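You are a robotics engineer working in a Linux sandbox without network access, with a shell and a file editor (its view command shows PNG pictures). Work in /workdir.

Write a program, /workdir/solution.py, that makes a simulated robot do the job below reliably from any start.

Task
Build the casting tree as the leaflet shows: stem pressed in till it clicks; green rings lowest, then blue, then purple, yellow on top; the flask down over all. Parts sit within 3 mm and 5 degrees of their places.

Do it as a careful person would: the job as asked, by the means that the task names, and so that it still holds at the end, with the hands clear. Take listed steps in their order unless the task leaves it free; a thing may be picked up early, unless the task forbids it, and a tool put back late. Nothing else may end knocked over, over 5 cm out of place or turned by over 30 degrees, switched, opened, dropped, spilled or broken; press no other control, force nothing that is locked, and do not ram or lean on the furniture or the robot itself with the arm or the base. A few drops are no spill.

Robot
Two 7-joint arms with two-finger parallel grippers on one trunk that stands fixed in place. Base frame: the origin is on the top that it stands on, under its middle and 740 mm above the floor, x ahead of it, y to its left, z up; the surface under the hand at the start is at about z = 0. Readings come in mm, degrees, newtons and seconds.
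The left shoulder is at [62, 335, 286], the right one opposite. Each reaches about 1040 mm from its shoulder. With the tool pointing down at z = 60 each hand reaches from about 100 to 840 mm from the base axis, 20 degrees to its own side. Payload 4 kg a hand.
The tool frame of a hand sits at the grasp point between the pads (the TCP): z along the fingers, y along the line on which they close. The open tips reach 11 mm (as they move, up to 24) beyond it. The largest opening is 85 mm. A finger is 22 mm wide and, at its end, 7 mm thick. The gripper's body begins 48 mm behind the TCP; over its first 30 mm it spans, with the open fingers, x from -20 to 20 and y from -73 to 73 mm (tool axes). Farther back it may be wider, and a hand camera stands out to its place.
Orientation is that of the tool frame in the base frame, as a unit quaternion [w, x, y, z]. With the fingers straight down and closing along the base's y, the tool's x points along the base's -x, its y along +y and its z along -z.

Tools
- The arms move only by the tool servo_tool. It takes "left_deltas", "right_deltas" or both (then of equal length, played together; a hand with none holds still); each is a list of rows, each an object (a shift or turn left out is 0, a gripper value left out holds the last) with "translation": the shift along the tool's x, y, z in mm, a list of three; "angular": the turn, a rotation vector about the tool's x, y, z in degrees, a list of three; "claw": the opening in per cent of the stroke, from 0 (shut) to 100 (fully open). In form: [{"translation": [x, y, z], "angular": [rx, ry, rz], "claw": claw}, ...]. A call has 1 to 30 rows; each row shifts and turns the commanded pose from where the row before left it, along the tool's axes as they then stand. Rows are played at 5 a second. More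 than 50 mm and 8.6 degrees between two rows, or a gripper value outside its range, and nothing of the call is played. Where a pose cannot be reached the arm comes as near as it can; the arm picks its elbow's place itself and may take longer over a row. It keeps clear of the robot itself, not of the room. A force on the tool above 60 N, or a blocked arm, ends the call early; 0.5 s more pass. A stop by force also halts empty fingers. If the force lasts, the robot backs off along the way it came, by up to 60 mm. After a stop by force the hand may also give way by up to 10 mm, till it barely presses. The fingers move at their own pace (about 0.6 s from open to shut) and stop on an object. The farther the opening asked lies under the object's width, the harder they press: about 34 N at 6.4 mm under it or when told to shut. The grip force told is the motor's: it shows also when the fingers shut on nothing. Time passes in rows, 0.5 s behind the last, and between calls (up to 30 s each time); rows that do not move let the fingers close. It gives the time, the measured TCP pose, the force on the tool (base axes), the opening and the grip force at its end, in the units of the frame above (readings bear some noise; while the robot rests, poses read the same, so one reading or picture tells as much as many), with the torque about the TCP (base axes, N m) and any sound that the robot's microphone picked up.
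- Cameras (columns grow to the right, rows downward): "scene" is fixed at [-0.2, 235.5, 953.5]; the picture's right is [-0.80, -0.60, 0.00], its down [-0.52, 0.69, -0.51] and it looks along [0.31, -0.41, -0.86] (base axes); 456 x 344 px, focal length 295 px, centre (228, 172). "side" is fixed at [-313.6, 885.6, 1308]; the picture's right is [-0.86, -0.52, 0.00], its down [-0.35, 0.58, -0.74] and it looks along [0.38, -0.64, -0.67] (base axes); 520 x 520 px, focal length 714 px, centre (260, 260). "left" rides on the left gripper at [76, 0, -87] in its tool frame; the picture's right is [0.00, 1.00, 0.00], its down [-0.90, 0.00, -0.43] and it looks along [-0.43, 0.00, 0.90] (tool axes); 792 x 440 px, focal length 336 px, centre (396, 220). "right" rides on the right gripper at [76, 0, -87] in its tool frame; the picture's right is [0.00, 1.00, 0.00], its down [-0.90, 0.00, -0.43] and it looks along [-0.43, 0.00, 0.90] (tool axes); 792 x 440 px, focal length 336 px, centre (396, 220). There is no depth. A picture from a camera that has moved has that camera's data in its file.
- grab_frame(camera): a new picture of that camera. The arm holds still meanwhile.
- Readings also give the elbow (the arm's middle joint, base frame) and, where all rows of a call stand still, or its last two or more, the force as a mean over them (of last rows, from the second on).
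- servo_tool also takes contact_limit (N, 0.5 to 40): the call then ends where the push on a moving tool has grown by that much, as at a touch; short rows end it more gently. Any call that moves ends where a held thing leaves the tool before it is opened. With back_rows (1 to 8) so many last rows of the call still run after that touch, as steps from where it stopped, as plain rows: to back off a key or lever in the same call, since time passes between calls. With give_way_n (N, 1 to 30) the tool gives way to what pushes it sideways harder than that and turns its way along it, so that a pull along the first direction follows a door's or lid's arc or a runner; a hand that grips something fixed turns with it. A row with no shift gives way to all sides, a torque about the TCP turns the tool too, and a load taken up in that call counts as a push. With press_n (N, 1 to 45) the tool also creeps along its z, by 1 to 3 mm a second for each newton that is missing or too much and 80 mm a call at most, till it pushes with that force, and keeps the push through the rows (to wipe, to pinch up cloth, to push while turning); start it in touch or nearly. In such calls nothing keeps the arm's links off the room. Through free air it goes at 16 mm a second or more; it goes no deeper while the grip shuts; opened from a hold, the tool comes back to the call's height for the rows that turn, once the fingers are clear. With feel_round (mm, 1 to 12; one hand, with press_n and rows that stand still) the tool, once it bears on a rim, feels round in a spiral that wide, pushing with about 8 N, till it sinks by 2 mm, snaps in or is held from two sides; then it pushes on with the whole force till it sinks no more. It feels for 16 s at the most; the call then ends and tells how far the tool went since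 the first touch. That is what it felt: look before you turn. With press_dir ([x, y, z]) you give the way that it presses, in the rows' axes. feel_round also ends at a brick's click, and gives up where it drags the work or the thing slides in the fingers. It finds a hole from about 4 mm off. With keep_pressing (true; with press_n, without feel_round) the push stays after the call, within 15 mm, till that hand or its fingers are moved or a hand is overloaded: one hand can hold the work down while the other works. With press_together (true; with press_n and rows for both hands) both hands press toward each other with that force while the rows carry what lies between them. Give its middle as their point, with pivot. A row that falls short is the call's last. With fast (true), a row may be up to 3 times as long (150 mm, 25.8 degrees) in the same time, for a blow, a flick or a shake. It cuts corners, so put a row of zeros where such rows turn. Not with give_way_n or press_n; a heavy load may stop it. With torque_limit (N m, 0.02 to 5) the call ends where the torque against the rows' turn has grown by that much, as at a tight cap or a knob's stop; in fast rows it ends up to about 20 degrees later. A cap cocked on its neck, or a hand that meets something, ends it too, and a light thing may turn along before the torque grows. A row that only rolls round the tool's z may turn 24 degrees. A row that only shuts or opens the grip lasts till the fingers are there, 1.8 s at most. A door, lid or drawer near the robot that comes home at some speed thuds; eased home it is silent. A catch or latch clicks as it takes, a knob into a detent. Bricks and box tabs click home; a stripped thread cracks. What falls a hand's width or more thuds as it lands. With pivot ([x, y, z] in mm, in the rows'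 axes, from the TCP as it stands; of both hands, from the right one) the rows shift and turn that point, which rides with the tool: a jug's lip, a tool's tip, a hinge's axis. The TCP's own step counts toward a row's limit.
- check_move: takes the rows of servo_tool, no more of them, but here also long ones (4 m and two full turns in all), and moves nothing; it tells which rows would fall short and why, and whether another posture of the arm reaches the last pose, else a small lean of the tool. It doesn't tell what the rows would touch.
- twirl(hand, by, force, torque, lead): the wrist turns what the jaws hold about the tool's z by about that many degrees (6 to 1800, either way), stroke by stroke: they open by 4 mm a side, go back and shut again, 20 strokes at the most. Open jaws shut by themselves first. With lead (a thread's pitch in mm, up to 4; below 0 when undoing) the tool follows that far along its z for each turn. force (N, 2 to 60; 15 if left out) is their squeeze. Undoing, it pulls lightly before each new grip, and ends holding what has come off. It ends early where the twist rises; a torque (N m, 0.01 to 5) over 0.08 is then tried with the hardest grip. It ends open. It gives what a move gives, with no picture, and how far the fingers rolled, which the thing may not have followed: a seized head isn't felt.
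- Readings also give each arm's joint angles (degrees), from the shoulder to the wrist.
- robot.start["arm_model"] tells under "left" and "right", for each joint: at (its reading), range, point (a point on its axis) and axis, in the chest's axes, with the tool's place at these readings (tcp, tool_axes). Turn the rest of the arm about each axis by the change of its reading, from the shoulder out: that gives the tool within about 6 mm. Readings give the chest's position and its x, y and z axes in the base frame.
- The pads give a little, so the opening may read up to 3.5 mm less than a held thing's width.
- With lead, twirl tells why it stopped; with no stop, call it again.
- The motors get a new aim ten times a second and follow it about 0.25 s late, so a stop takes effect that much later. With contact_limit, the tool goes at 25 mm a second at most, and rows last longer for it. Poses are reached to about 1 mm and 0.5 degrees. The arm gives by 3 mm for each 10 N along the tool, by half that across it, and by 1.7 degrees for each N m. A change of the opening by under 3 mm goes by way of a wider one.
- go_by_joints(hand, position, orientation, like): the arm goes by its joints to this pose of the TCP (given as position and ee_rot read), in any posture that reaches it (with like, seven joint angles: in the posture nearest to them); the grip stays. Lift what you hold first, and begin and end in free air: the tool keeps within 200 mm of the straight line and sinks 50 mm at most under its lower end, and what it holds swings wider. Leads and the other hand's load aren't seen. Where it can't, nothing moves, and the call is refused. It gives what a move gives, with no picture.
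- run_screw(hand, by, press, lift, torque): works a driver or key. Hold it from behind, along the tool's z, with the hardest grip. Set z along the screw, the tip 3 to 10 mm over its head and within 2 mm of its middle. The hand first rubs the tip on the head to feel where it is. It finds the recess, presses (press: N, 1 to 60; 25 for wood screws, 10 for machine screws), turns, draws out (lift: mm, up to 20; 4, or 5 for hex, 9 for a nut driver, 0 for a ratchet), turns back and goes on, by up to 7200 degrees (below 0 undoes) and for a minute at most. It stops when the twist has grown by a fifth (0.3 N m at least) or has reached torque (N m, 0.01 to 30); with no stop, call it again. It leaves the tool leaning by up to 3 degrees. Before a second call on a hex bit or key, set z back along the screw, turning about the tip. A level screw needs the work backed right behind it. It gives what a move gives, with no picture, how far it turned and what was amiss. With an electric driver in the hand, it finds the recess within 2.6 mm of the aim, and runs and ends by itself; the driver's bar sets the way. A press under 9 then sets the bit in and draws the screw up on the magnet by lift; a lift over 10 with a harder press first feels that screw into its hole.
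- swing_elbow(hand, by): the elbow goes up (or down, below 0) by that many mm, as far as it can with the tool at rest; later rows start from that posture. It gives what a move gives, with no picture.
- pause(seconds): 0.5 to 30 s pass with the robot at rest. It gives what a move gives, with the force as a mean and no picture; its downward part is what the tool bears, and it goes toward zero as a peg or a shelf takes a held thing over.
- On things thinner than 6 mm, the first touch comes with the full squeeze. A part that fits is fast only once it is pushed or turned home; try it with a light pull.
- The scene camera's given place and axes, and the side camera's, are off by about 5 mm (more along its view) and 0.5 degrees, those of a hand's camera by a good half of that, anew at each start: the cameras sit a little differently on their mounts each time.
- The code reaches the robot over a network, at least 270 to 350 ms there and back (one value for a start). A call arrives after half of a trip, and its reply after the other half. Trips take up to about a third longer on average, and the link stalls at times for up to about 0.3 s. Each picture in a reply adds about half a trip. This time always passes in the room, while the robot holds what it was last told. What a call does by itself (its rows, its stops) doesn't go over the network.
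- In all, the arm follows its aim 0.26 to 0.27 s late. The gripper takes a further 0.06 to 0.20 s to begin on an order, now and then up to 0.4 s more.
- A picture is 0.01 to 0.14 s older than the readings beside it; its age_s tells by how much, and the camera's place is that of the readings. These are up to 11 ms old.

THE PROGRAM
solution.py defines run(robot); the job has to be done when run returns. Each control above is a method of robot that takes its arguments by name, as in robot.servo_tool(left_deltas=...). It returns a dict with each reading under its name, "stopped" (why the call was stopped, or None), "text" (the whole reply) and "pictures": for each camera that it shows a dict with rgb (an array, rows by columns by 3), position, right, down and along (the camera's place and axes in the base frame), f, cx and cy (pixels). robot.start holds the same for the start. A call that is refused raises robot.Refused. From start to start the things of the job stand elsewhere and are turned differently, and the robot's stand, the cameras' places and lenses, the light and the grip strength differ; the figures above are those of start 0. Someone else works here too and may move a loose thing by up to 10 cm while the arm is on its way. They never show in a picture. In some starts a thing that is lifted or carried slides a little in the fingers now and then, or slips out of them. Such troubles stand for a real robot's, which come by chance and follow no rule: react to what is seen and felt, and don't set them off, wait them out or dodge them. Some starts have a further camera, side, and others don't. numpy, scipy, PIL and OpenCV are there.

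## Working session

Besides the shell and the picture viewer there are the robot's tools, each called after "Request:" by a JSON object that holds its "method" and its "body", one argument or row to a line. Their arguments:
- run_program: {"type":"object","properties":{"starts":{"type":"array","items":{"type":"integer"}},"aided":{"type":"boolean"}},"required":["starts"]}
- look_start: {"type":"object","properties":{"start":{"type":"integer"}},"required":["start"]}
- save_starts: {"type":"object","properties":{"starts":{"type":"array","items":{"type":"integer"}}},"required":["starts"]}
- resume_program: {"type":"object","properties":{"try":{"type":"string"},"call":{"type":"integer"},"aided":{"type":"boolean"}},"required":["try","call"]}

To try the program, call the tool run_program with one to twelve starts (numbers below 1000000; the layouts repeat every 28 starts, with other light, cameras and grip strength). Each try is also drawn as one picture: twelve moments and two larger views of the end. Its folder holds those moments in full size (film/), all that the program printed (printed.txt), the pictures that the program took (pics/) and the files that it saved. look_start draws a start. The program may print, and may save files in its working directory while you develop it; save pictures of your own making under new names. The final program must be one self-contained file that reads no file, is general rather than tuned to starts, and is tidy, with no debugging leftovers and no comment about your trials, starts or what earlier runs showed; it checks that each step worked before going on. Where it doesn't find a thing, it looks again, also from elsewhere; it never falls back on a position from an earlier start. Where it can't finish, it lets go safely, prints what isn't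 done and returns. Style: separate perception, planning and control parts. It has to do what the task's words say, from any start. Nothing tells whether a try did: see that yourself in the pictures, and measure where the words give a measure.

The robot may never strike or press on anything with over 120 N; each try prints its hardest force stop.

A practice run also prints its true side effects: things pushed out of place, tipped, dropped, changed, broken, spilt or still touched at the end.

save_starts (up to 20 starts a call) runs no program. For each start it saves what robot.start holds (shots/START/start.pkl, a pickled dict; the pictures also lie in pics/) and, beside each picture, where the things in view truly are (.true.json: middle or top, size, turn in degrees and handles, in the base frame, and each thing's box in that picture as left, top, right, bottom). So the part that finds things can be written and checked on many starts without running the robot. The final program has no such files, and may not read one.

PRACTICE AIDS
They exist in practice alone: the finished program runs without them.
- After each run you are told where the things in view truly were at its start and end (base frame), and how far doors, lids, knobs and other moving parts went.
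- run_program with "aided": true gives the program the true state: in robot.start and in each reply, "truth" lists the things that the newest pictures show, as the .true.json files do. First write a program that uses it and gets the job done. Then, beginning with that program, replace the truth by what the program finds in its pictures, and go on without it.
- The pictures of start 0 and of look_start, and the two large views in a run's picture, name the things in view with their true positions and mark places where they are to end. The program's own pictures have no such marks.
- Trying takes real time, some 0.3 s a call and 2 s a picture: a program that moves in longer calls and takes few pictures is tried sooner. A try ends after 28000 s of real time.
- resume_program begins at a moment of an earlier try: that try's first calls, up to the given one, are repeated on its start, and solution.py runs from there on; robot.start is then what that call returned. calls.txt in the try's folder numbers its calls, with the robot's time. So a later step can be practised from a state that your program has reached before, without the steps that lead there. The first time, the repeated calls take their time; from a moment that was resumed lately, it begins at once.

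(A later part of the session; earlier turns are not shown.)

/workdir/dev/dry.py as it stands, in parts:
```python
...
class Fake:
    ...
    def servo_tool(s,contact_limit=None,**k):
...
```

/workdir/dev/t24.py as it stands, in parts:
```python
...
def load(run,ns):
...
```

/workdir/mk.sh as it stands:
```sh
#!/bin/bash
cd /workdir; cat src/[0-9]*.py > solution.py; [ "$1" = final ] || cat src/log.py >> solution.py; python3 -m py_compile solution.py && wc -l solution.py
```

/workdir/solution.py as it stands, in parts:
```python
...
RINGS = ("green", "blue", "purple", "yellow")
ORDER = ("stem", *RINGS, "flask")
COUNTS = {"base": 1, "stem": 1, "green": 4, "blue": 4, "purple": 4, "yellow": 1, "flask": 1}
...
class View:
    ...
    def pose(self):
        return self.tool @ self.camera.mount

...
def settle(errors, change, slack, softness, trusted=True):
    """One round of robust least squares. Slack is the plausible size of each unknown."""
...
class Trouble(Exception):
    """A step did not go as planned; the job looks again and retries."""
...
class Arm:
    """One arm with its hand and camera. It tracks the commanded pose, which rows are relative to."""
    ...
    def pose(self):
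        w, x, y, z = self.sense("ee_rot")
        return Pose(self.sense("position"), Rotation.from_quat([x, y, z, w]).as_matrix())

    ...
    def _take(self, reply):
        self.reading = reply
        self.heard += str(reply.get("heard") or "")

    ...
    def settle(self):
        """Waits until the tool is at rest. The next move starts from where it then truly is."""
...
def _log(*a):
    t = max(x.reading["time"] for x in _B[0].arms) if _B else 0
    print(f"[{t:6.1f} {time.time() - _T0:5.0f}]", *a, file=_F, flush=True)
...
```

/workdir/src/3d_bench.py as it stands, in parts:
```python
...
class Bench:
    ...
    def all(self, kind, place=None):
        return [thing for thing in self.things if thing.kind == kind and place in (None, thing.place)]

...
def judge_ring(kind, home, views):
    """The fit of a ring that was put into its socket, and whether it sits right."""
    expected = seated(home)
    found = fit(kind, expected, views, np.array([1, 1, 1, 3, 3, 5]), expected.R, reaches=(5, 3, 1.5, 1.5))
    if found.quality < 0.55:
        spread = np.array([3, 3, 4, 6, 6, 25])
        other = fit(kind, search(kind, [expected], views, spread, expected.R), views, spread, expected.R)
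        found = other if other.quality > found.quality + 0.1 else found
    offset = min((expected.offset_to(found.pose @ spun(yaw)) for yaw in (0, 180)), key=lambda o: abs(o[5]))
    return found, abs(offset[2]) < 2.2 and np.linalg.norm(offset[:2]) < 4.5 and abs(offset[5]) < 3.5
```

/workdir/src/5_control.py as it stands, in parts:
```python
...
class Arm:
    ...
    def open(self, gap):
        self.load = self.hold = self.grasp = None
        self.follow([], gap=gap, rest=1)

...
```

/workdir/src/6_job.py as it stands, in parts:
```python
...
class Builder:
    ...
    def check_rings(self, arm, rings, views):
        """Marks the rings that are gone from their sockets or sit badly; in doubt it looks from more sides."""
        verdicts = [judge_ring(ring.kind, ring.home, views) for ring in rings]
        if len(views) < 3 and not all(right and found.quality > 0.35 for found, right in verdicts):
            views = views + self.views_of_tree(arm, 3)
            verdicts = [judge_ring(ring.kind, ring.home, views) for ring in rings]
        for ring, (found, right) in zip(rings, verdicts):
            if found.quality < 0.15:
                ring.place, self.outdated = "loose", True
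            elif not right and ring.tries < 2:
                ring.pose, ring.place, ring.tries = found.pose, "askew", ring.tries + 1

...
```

```bash
cd /workdir/dev; export OMP_NUM_THREADS=1 OPENBLAS_NUM_THREADS=1; cat > t49.py <<'E'
import re,glob,sys,pickle,numpy as np
for d in sorted(glob.glob(f'/workdir/runs/{sys.argv[1]}_*')):
    L=open(d+'/log.txt').read().splitlines(); J=[]
    for l in L:
        m=re.match(r'\[\s*([\d.]+).*judge (\d+) (\w+) q([\d.]+) (\w+) \[(.*?)\].*yaw(-?\d+) tilt(\d+)',l)
        if m: J.append((float(m[1]),m[3][0],float(m[6].split()[5]),m[5],int(m[7]),int(m[8])))
    from collections import Counter
    T=[t for t,c in Counter(j[0] for j in J).items() if c>=13]
    if not T: continue
    end=float(L[-1][1:7]); out=[]
    for t in T: out.append(f"t{t:.0f} "+' '.join(f"{j[1]}{j[2]:+.1f}({(j[4]+22)%45-22:+d})" for j in J if j[0]==t and j[1] in 'gb'))
    print(d[-8:],f'end{end:.0f}','\n     '.join(out))
E
python3 t49.py 021; ls ../start0 ../start0/pics; python3 - <<'E'
import pickle
d=pickle.load(open('/workdir/runs/021_start124/v075.pkl','rb'))
for t in d['truth']:
    if 'ring' in t['name'] or 'band' in t['name']: print(t); break
E
```

```text
start114 end1641 t1281 g+0.3(-2) g+0.2(-1) g-1.2(+2) g-1.1(+2) b+0.8(+1) b+9.2(+7) b-0.6(-1) b+2.8(+2)
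     t1401 g-0.7(-2) g+0.9(-1) g-0.6(+2) g+1.2(+2) b+1.0(+1) b-0.2(-1) b-0.9(-1) b+6.4(+4)
     t1523 g-0.3(-2) g+0.0(-1) g-1.0(+2) g-0.3(+2) b+1.6(+1) b-1.0(-1) b-0.2(-1) b-0.0(+0)
start120 end1846 t1328 g+0.9(+0) g-1.4(+2) g+0.1(-1) g+0.7(+2) b-1.8(-1) b-0.1(+0) b+2.1(+2) b+14.1(+11)
     t1454 g+0.1(+0) g-0.7(+3) g-0.5(-1) g+0.1(+2) b-3.5(-1) b+0.3(+0) b+4.5(+3) b+0.6(+1)
     t1713 g+0.0(+0) g-2.0(+3) g-0.2(-1) g+0.6(+3) b-1.7(-2) b-0.5(+0) b-0.4(+0) b+2.6(+2)
start122 end1817 t1342 g+1.0(+2) g-1.9(+1) g-1.0(+0) g+2.0(-2) b-0.5(+1) b+14.5(+11) b+2.3(+2) b+2.7(+3)
     t1477 g+0.6(+2) g-1.4(+1) g+0.2(+0) g+3.3(-2) b-0.0(+1) b+0.7(+1) b+3.3(+3) b+13.6(+11)
     t1591 g+1.1(+2) g-0.8(+0) g-2.5(+0) g+1.5(-1) b+0.1(+1) b+0.2(+1) b+5.2(+3) b+0.1(+1)
     t1706 g-0.3(+2) g-1.1(+0) g+0.1(+0) g+0.3(-1) b+0.4(+2) b+3.5(+3) b+0.0(+1) b+1.4(+1)
start124 end1525 t1406 g-0.9(+0) g+1.2(+1) g-1.7(+3) g+0.3(+3) b-0.9(+0) b+1.1(+1) b+2.4(+3) b+3.3(+3)
start127 end1792 t1415 g-0.1(-2) g-0.2(-1) g+1.2(+2) g-1.0(+2) b+0.3(+0) b+4.2(+2) b+0.2(+0) b-1.2(-2)
     t1529 g-0.8(-2) g+0.9(-1) g-0.7(+2) g-0.9(+2) b-0.1(+0) b+0.7(+0) b+0.8(+0) b-1.2(-2)
     t1682 g-1.3(-2) g-0.1(-1) g-0.1(+2) g-0.5(+2) b+0.5(+0) b+1.4(+0) b+0.8(+0) b-2.5(-2)
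start128 end1758 t1412 g-0.5(+1) g+0.8(+0) g+1.3(+0) g-0.3(+0) b-0.6(-1) b+2.4(+2) b+6.1(+4) b+7.5(+5)
     t1640 g-0.6(+1) g+0.3(+0) g+1.1(+0) g-0.1(+0) b-1.5(-2) b+3.1(+2) b+1.9(+1) b-0.9(+0)
start129 end1653 t1367 g-0.1(+2) g-1.2(+2) g-0.7(+0) g+1.0(+0) b+1.0(+0) b-1.4(-1) b-2.5(-3) b+0.3(+0)
     t1526 g+1.0(+2) g-0.9(+2) g-0.5(+0) g-1.1(+0) b+1.5(+0) b-0.7(-1) b-2.5(-3) b+0.3(+0)
start131 end1518 t1287 g-2.0(+0) g+0.9(-2) g-1.2(+2) g+0.2(+2) b+1.7(+0) b-0.1(-1) b-1.0(-1) b+4.8(+3)
     t1392 g-1.8(+0) g+0.8(-2) g-1.8(+2) g-0.4(+2) b+1.0(+0) b-0.8(-1) b-2.0(-1) b+0.6(+0)
start132 end1465 t1348 g+0.2(-1) g+0.8(+2) g-0.8(-2) g-1.5(+2) b+1.7(+1) b+0.3(+0) b-0.5(-1) b+0.2(+0)
start133 end1694 t1355 g-1.4(+2) g+0.2(+0) g+0.4(-2) g+0.8(+2) b+13.3(+11) b+4.4(+3) b+0.6(+2) b-1.0(-1)
     t1560 g-0.4(+2) g-0.9(+0) g+0.5(-2) g-0.6(+2) b+0.8(+1) b+1.0(+1) b+0.8(+2) b-0.8(-1)
1_start9 end1618 t1384 g-1.0(+0) g-1.8(+2) g-0.2(+2) g+1.1(-2) b+1.0(+1) b-2.7(-2) b+0.3(+0) b+8.2(+6)
     t1488 g-1.5(+0) g-1.7(+2) g+1.1(+2) g+0.9(-2) b+1.8(+1) b-3.1(-2) b+1.4(+0) b-0.6(+0)
../start0:
pics

../start0/pics:
000_left.json
000_left.png
000_right.json
000_right.png
000_scene.json
000_scene.png
000_side.json
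000_side.png
{'name': 'signet ring pattern', 'centre': [367.0, -166.0, 86.0], 'size': [23.0, 11.0, 44.0], 'yaw': 48.0, 'tilt': 46, 'foot_top_z': [66.0, 105.0]}
```

```bash
cd /workdir; sed -i 's/abs(offset\[5\]) < 3.5/abs(offset[5]) < 3.2/' src/3d_bench.py; sed -i 's/ring.tries < 2/ring.tries < 3/' src/6_job.py; cat > src/t_drop.py <<'E'

_LIMIT = 4300
_follow = Arm.follow; _plan = {}
def _f(arm, poses, **k):
    poses = list(poses); b = _B[0]
    if not _plan:
        rng = np.random.default_rng(int(abs(arm.robot.start['left_position'][0]) * 100))
        _plan.update({(kind, int(rng.integers(COUNTS[kind]))): int(rng.integers(0, 4 if kind in RINGS else 2)) for kind in ORDER}); _plan[0] = 0
    key = arm.load and (arm.load.kind, len(b.bench.all(arm.load.kind, 'built')))
    if key and key in _plan and k.get('rest') == 3:
        n = _plan.pop(key); _follow(arm, poses[:n], rest=1)
        arm.robot.servo_tool(**{arm.deltas: [{'claw': min(100, (arm.gap + 14) / .85)}, {}, {}, {}]}); arm._take(arm.robot.servo_tool(**{arm.deltas: [{'claw': 0}]})); arm.settle()
        _log("DROPPED", key, n, arm.pose.p.round()); raise Trouble("test drop")
    return _follow(arm, poses, **k)
Arm.follow = _f
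E
./mk.sh; cat src/t_drop.py >> solution.py
```

```text
1942 solution.py
```

Request:
{"method": "run_program", "body": {
  "starts": [134,136,137,138],
  "aided": true
}}

```text
start 134: the program ran to its end; ended at 4625 s after 2466 calls; force stops 0; side effects: none; picture: runs/022_start134/film.png
truly, at the start (base frame, mm): signet ring pattern middle [213.0, 156.0, 26.0], turned -108.0 degrees; signet ring pattern middle [195.0, 118.0, 26.0], turned -120.0 degrees; signet ring pattern middle [177.0, 80.0, 26.0], turned -112.0 degrees; signet ring pattern middle [159.0, 42.0, 26.0], turned -124.0 degrees; plain band pattern middle [255.0, 136.0, 25.0], turned -108.0 degrees; plain band pattern middle [237.0, 98.0, 25.0], turned -120.0 degrees; plain band pattern middle [219.0, 60.0, 25.0], turned -112.0 degrees; plain band pattern middle [201.0, 22.0, 25.0], turned -124.0 degrees; claw ring pattern middle [189.0, -236.0, 26.0], turned -48.0 degrees; claw ring pattern middle [213.0, -270.0, 26.0], turned -60.0 degrees; claw ring pattern middle [237.0, -305.0, 26.0], turned -52.0 degrees; claw ring pattern middle [261.0, -339.0, 26.0], turned -64.0 degrees; crest ring pattern middle [414.0, -402.0, 4.0], turned 103.0 degrees; casting flask middle [436.0, -275.0, 76.0], turned 40.0 degrees; wax stem middle [247.0, -106.0, 58.0], turned -116.0 degrees; green case middle [359.0, -605.0, 13.0], turned -87.0 degrees
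truly, at the end (base frame, mm): signet ring pattern middle [242.0, 121.0, 37.0], turned -176.0 degrees; signet ring pattern middle [366.0, -117.0, 86.0], turned 44.0 degrees; signet ring pattern middle [366.0, -83.0, 86.0], turned 135.0 degrees; signet ring pattern middle [332.0, -82.0, 86.0], turned -136.0 degrees; plain band pattern middle [256.0, 135.0, 25.0], turned -79.0 degrees; plain band pattern middle [237.0, 98.0, 25.0], turned -120.0 degrees; plain band pattern middle [219.0, 60.0, 25.0], turned -112.0 degrees; plain band pattern middle [201.0, 22.0, 25.0], turned -124.0 degrees; claw ring pattern middle [189.0, -236.0, 26.0], turned -48.0 degrees; claw ring pattern middle [213.0, -270.0, 26.0], turned -60.0 degrees; claw ring pattern middle [237.0, -305.0, 26.0], turned -52.0 degrees; claw ring pattern middle [261.0, -339.0, 26.0], turned -64.0 degrees; crest ring pattern middle [414.0, -402.0, 4.0], turned 103.0 degrees; casting flask middle [436.0, -275.0, 76.0], turned 40.0 degrees; wax stem middle [349.0, -100.0, 96.0], turned -90.0 degrees; green case middle [359.0, -605.0, 13.0], turned -87.0 degrees
Trying again: test drop
Trying again: test drop
Trying again: no green part was found
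Trying again: no green part was found
Trying again: no green part was found
Trying again: no green part was found
Trying again: no green part was found
Trying again: no green part was found
Trying again: no green part was found
Trying again: no green part was found
Trying again: no green part was found
Trying again: no green part was found
Not finished, as dev time cap. Still to be built in: green, blue, purple, yellow, flask.

start 136: the program ran to its end; ended at 3994 s after 2096 calls; force stops 0; side effects: none; picture: runs/022_start136/film.png
truly, at the start (base frame, mm): signet ring pattern middle [178.0, 212.0, 26.0], turned -74.0 degrees; signet ring pattern middle [184.0, 171.0, 26.0], turned -86.0 degrees; signet ring pattern middle [190.0, 129.0, 26.0], turned -78.0 degrees; signet ring pattern middle [197.0, 88.0, 26.0], turned -90.0 degrees; plain band pattern middle [223.0, 219.0, 25.0], turned -74.0 degrees; plain band pattern middle [230.0, 178.0, 25.0], turned -86.0 degrees; plain band pattern middle [236.0, 136.0, 25.0], turned -78.0 degrees; plain band pattern middle [242.0, 94.0, 25.0], turned -90.0 degrees; claw ring pattern middle [318.0, -176.0, 26.0], turned -101.0 degrees; claw ring pattern middle [305.0, -216.0, 26.0], turned -113.0 degrees; claw ring pattern middle [293.0, -256.0, 26.0], turned -105.0 degrees; claw ring pattern middle [280.0, -296.0, 26.0], turned -117.0 degrees; crest ring pattern middle [533.0, -234.0, 4.0], turned -43.0 degrees; casting flask middle [558.0, -374.0, 76.0], turned 80.0 degrees; wax stem middle [209.0, -120.0, 58.0], turned -138.0 degrees; casting tree leaflet middle [615.0, 40.0, 133.0], turned -96.0 degrees
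truly, at the end (base frame, mm): signet ring pattern middle [332.0, -67.0, 86.0], turned 135.0 degrees; signet ring pattern middle [367.0, -67.0, 86.0], turned 47.0 degrees; signet ring pattern middle [331.0, -33.0, 86.0], turned 47.0 degrees; signet ring pattern middle [367.0, -33.0, 86.0], turned 133.0 degrees; plain band pattern middle [372.0, -50.0, 113.0], turned 90.0 degrees; plain band pattern middle [228.0, 194.0, 23.0], turned -85.0 degrees; plain band pattern middle [349.0, -27.0, 112.0], turned 0.0 degrees; plain band pattern middle [349.0, -73.0, 112.0], turned 1.0 degrees; claw ring pattern middle [318.0, -176.0, 26.0], turned -101.0 degrees; claw ring pattern middle [305.0, -216.0, 26.0], turned -113.0 degrees; claw ring pattern middle [293.0, -256.0, 26.0], turned -105.0 degrees; claw ring pattern middle [280.0, -296.0, 26.0], turned -117.0 degrees; crest ring pattern middle [533.0, -234.0, 4.0], turned -43.0 degrees; casting flask middle [558.0, -374.0, 76.0], turned 80.0 degrees; wax stem middle [349.0, -50.0, 96.0], turned 180.0 degrees; green case middle [359.0, -555.0, 13.0], turned -87.0 degrees
Trying again: test drop
Trying again: test drop
Trying again: test drop
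Trying again: no hand can get at a blue part
Trying again: no hand can get at a blue part
Trying again: no hand can get at a blue part
Trying again: no hand can get at a blue part
Trying again: no hand can get at a blue part
Trying again: no hand can get at a blue part
Trying again: no hand can get at a blue part
Trying again: no hand can get at a blue part
Trying again: no hand can get at a blue part
Trying again: no hand can get at a blue part
Trying again: no hand can get at a blue part
Trying again: no hand can get at a blue part
Not finished, as no hand can get at a blue part. Still to be built in: blue, purple, yellow, flask.

start 137: the program ran to its end; ended at 3938 s after 2049 calls; force stops 0; side effects: none; picture: runs/022_start137/film.png
truly, at the start (base frame, mm): signet ring pattern middle [217.0, 132.0, 26.0], turned -93.0 degrees; signet ring pattern middle [210.0, 91.0, 26.0], turned -105.0 degrees; signet ring pattern middle [203.0, 50.0, 26.0], turned -97.0 degrees; signet ring pattern middle [196.0, 8.0, 26.0], turned -109.0 degrees; plain band pattern middle [262.0, 124.0, 25.0], turned -93.0 degrees; plain band pattern middle [255.0, 83.0, 25.0], turned -105.0 degrees; plain band pattern middle [248.0, 42.0, 25.0], turned -97.0 degrees; plain band pattern middle [241.0, 0.0, 25.0], turned -109.0 degrees; claw ring pattern middle [141.0, -132.0, 26.0], turned -63.0 degrees; claw ring pattern middle [155.0, -171.0, 26.0], turned -75.0 degrees; claw ring pattern middle [170.0, -211.0, 26.0], turned -67.0 degrees; claw ring pattern middle [184.0, -250.0, 26.0], turned -79.0 degrees; crest ring pattern middle [444.0, -195.0, 4.0], turned -117.0 degrees; casting flask middle [446.0, -291.0, 76.0], turned 83.0 degrees; wax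 stem middle [461.0, -100.0, 58.0], turned 170.0 degrees; stem rest middle [419.0, 100.0, 9.0], turned -90.0 degrees
truly, at the end (base frame, mm): signet ring pattern middle [332.0, -67.0, 86.0], turned -44.0 degrees; signet ring pattern middle [169.0, 55.0, 15.0], turned -98.0 degrees; signet ring pattern middle [332.0, -33.0, 86.0], turned -134.0 degrees; signet ring pattern middle [366.0, -32.0, 86.0], turned 136.0 degrees; plain band pattern middle [263.0, 125.0, 25.0], turned -93.0 degrees; plain band pattern middle [255.0, 83.0, 25.0], turned -105.0 degrees; plain band pattern middle [248.0, 42.0, 25.0], turned -97.0 degrees; plain band pattern middle [241.0, 0.0, 25.0], turned -109.0 degrees; claw ring pattern middle [141.0, -132.0, 26.0], turned -63.0 degrees; claw ring pattern middle [155.0, -171.0, 26.0], turned -75.0 degrees; claw ring pattern middle [170.0, -211.0, 26.0], turned -67.0 degrees; claw ring pattern middle [184.0, -250.0, 26.0], turned -79.0 degrees; crest ring pattern middle [444.0, -195.0, 4.0], turned -117.0 degrees; casting flask middle [446.0, -291.0, 76.0], turned 83.0 degrees; wax stem middle [349.0, -50.0, 96.0], turned -178.0 degrees; green case middle [359.0, -555.0, 13.0], turned -87.0 degrees
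Trying again: test drop
Trying again: no stem part was found
Trying again: no stem part was found
Trying again: no stem part was found
Trying again: no stem part was found
Trying again: test drop
Trying again: no green part was found
Trying again: the green part is not where it was
Trying again: no hand can get at a green part
Trying again: the green part is not where it was
Trying again: the green part is not where it was
Trying again: no hand can get at a green part
Trying again: the green part is not where it was
Trying again: no hand can get at a green part
Trying again: the green part is not where it was
Not finished, as the green part is not where it was. Still to be built in: green, blue, purple, yellow, flask.

start 138: the program ran to its end; ended at 3588 s after 1946 calls; force stops 0; side effects: none; picture: runs/022_start138/film.png
truly, at the start (base frame, mm): signet ring pattern middle [160.0, 172.0, 26.0], turned -85.0 degrees; signet ring pattern middle [159.0, 130.0, 26.0], turned -97.0 degrees; signet ring pattern middle [157.0, 88.0, 26.0], turned -89.0 degrees; signet ring pattern middle [155.0, 46.0, 26.0], turned -101.0 degrees; plain band pattern middle [206.0, 170.0, 25.0], turned -85.0 degrees; plain band pattern middle [205.0, 128.0, 25.0], turned -97.0 degrees; plain band pattern middle [203.0, 86.0, 25.0], turned -89.0 degrees; plain band pattern middle [201.0, 44.0, 25.0], turned -101.0 degrees; claw ring pattern middle [248.0, -175.0, 26.0], turned -79.0 degrees; claw ring pattern middle [251.0, -217.0, 26.0], turned -91.0 degrees; claw ring pattern middle [254.0, -259.0, 26.0], turned -83.0 degrees; claw ring pattern middle [257.0, -301.0, 26.0], turned -95.0 degrees; crest ring pattern middle [116.0, -137.0, 4.0],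 turned 73.0 degrees; casting flask middle [436.0, -311.0, 76.0], turned -95.0 degrees; wax stem middle [333.0, 120.0, 58.0], turned -71.0 degrees; stem rest middle [419.0, 100.0, 9.0], turned -90.0 degrees
truly, at the end (base frame, mm): signet ring pattern middle [367.0, -67.0, 86.0], turned 46.0 degrees; signet ring pattern middle [331.0, -33.0, 86.0], turned 46.0 degrees; signet ring pattern middle [366.0, -33.0, 86.0], turned 135.0 degrees; signet ring pattern middle [331.0, -66.0, 86.0], turned -48.0 degrees; plain band pattern middle [372.0, -50.0, 113.0], turned 90.0 degrees; plain band pattern middle [349.0, -26.0, 112.0], turned -176.0 degrees; plain band pattern middle [349.0, -74.0, 112.0], turned -170.0 degrees; plain band pattern middle [326.0, -49.0, 113.0], turned -90.0 degrees; claw ring pattern middle [331.0, -67.0, 140.0], turned -46.0 degrees; claw ring pattern middle [332.0, -33.0, 140.0], turned -135.0 degrees; claw ring pattern middle [366.0, -67.0, 140.0], turned 45.0 degrees; claw ring pattern middle [367.0, -33.0, 140.0], turned -46.0 degrees; crest ring pattern middle [29.0, -65.0, 19.0], turned 112.0 degrees; casting flask middle [436.0, -311.0, 76.0], turned -95.0 degrees; wax stem middle [349.0, -50.0, 96.0], turned -1.0 degrees; green case middle [359.0, -555.0, 13.0], turned -87.0 degrees
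Trying again: test drop
Trying again: test drop
Trying again: test drop
Trying again: test drop
Trying again: test drop
Trying again: the yellow part is not where it was
Trying again: the yellow part is not where it was
Trying again: the yellow part is not where it was
Trying again: the yellow part is not where it was
Trying again: the yellow part is not where it was
Trying again: the yellow part is not where it was
Trying again: the yellow part is not where it was
Trying again: the yellow part is not where it was
Trying again: the yellow part is not where it was
Trying again: the yellow part is not where it was
Not finished, as the yellow part is not where it was. Still to be built in: yellow, flask.
```

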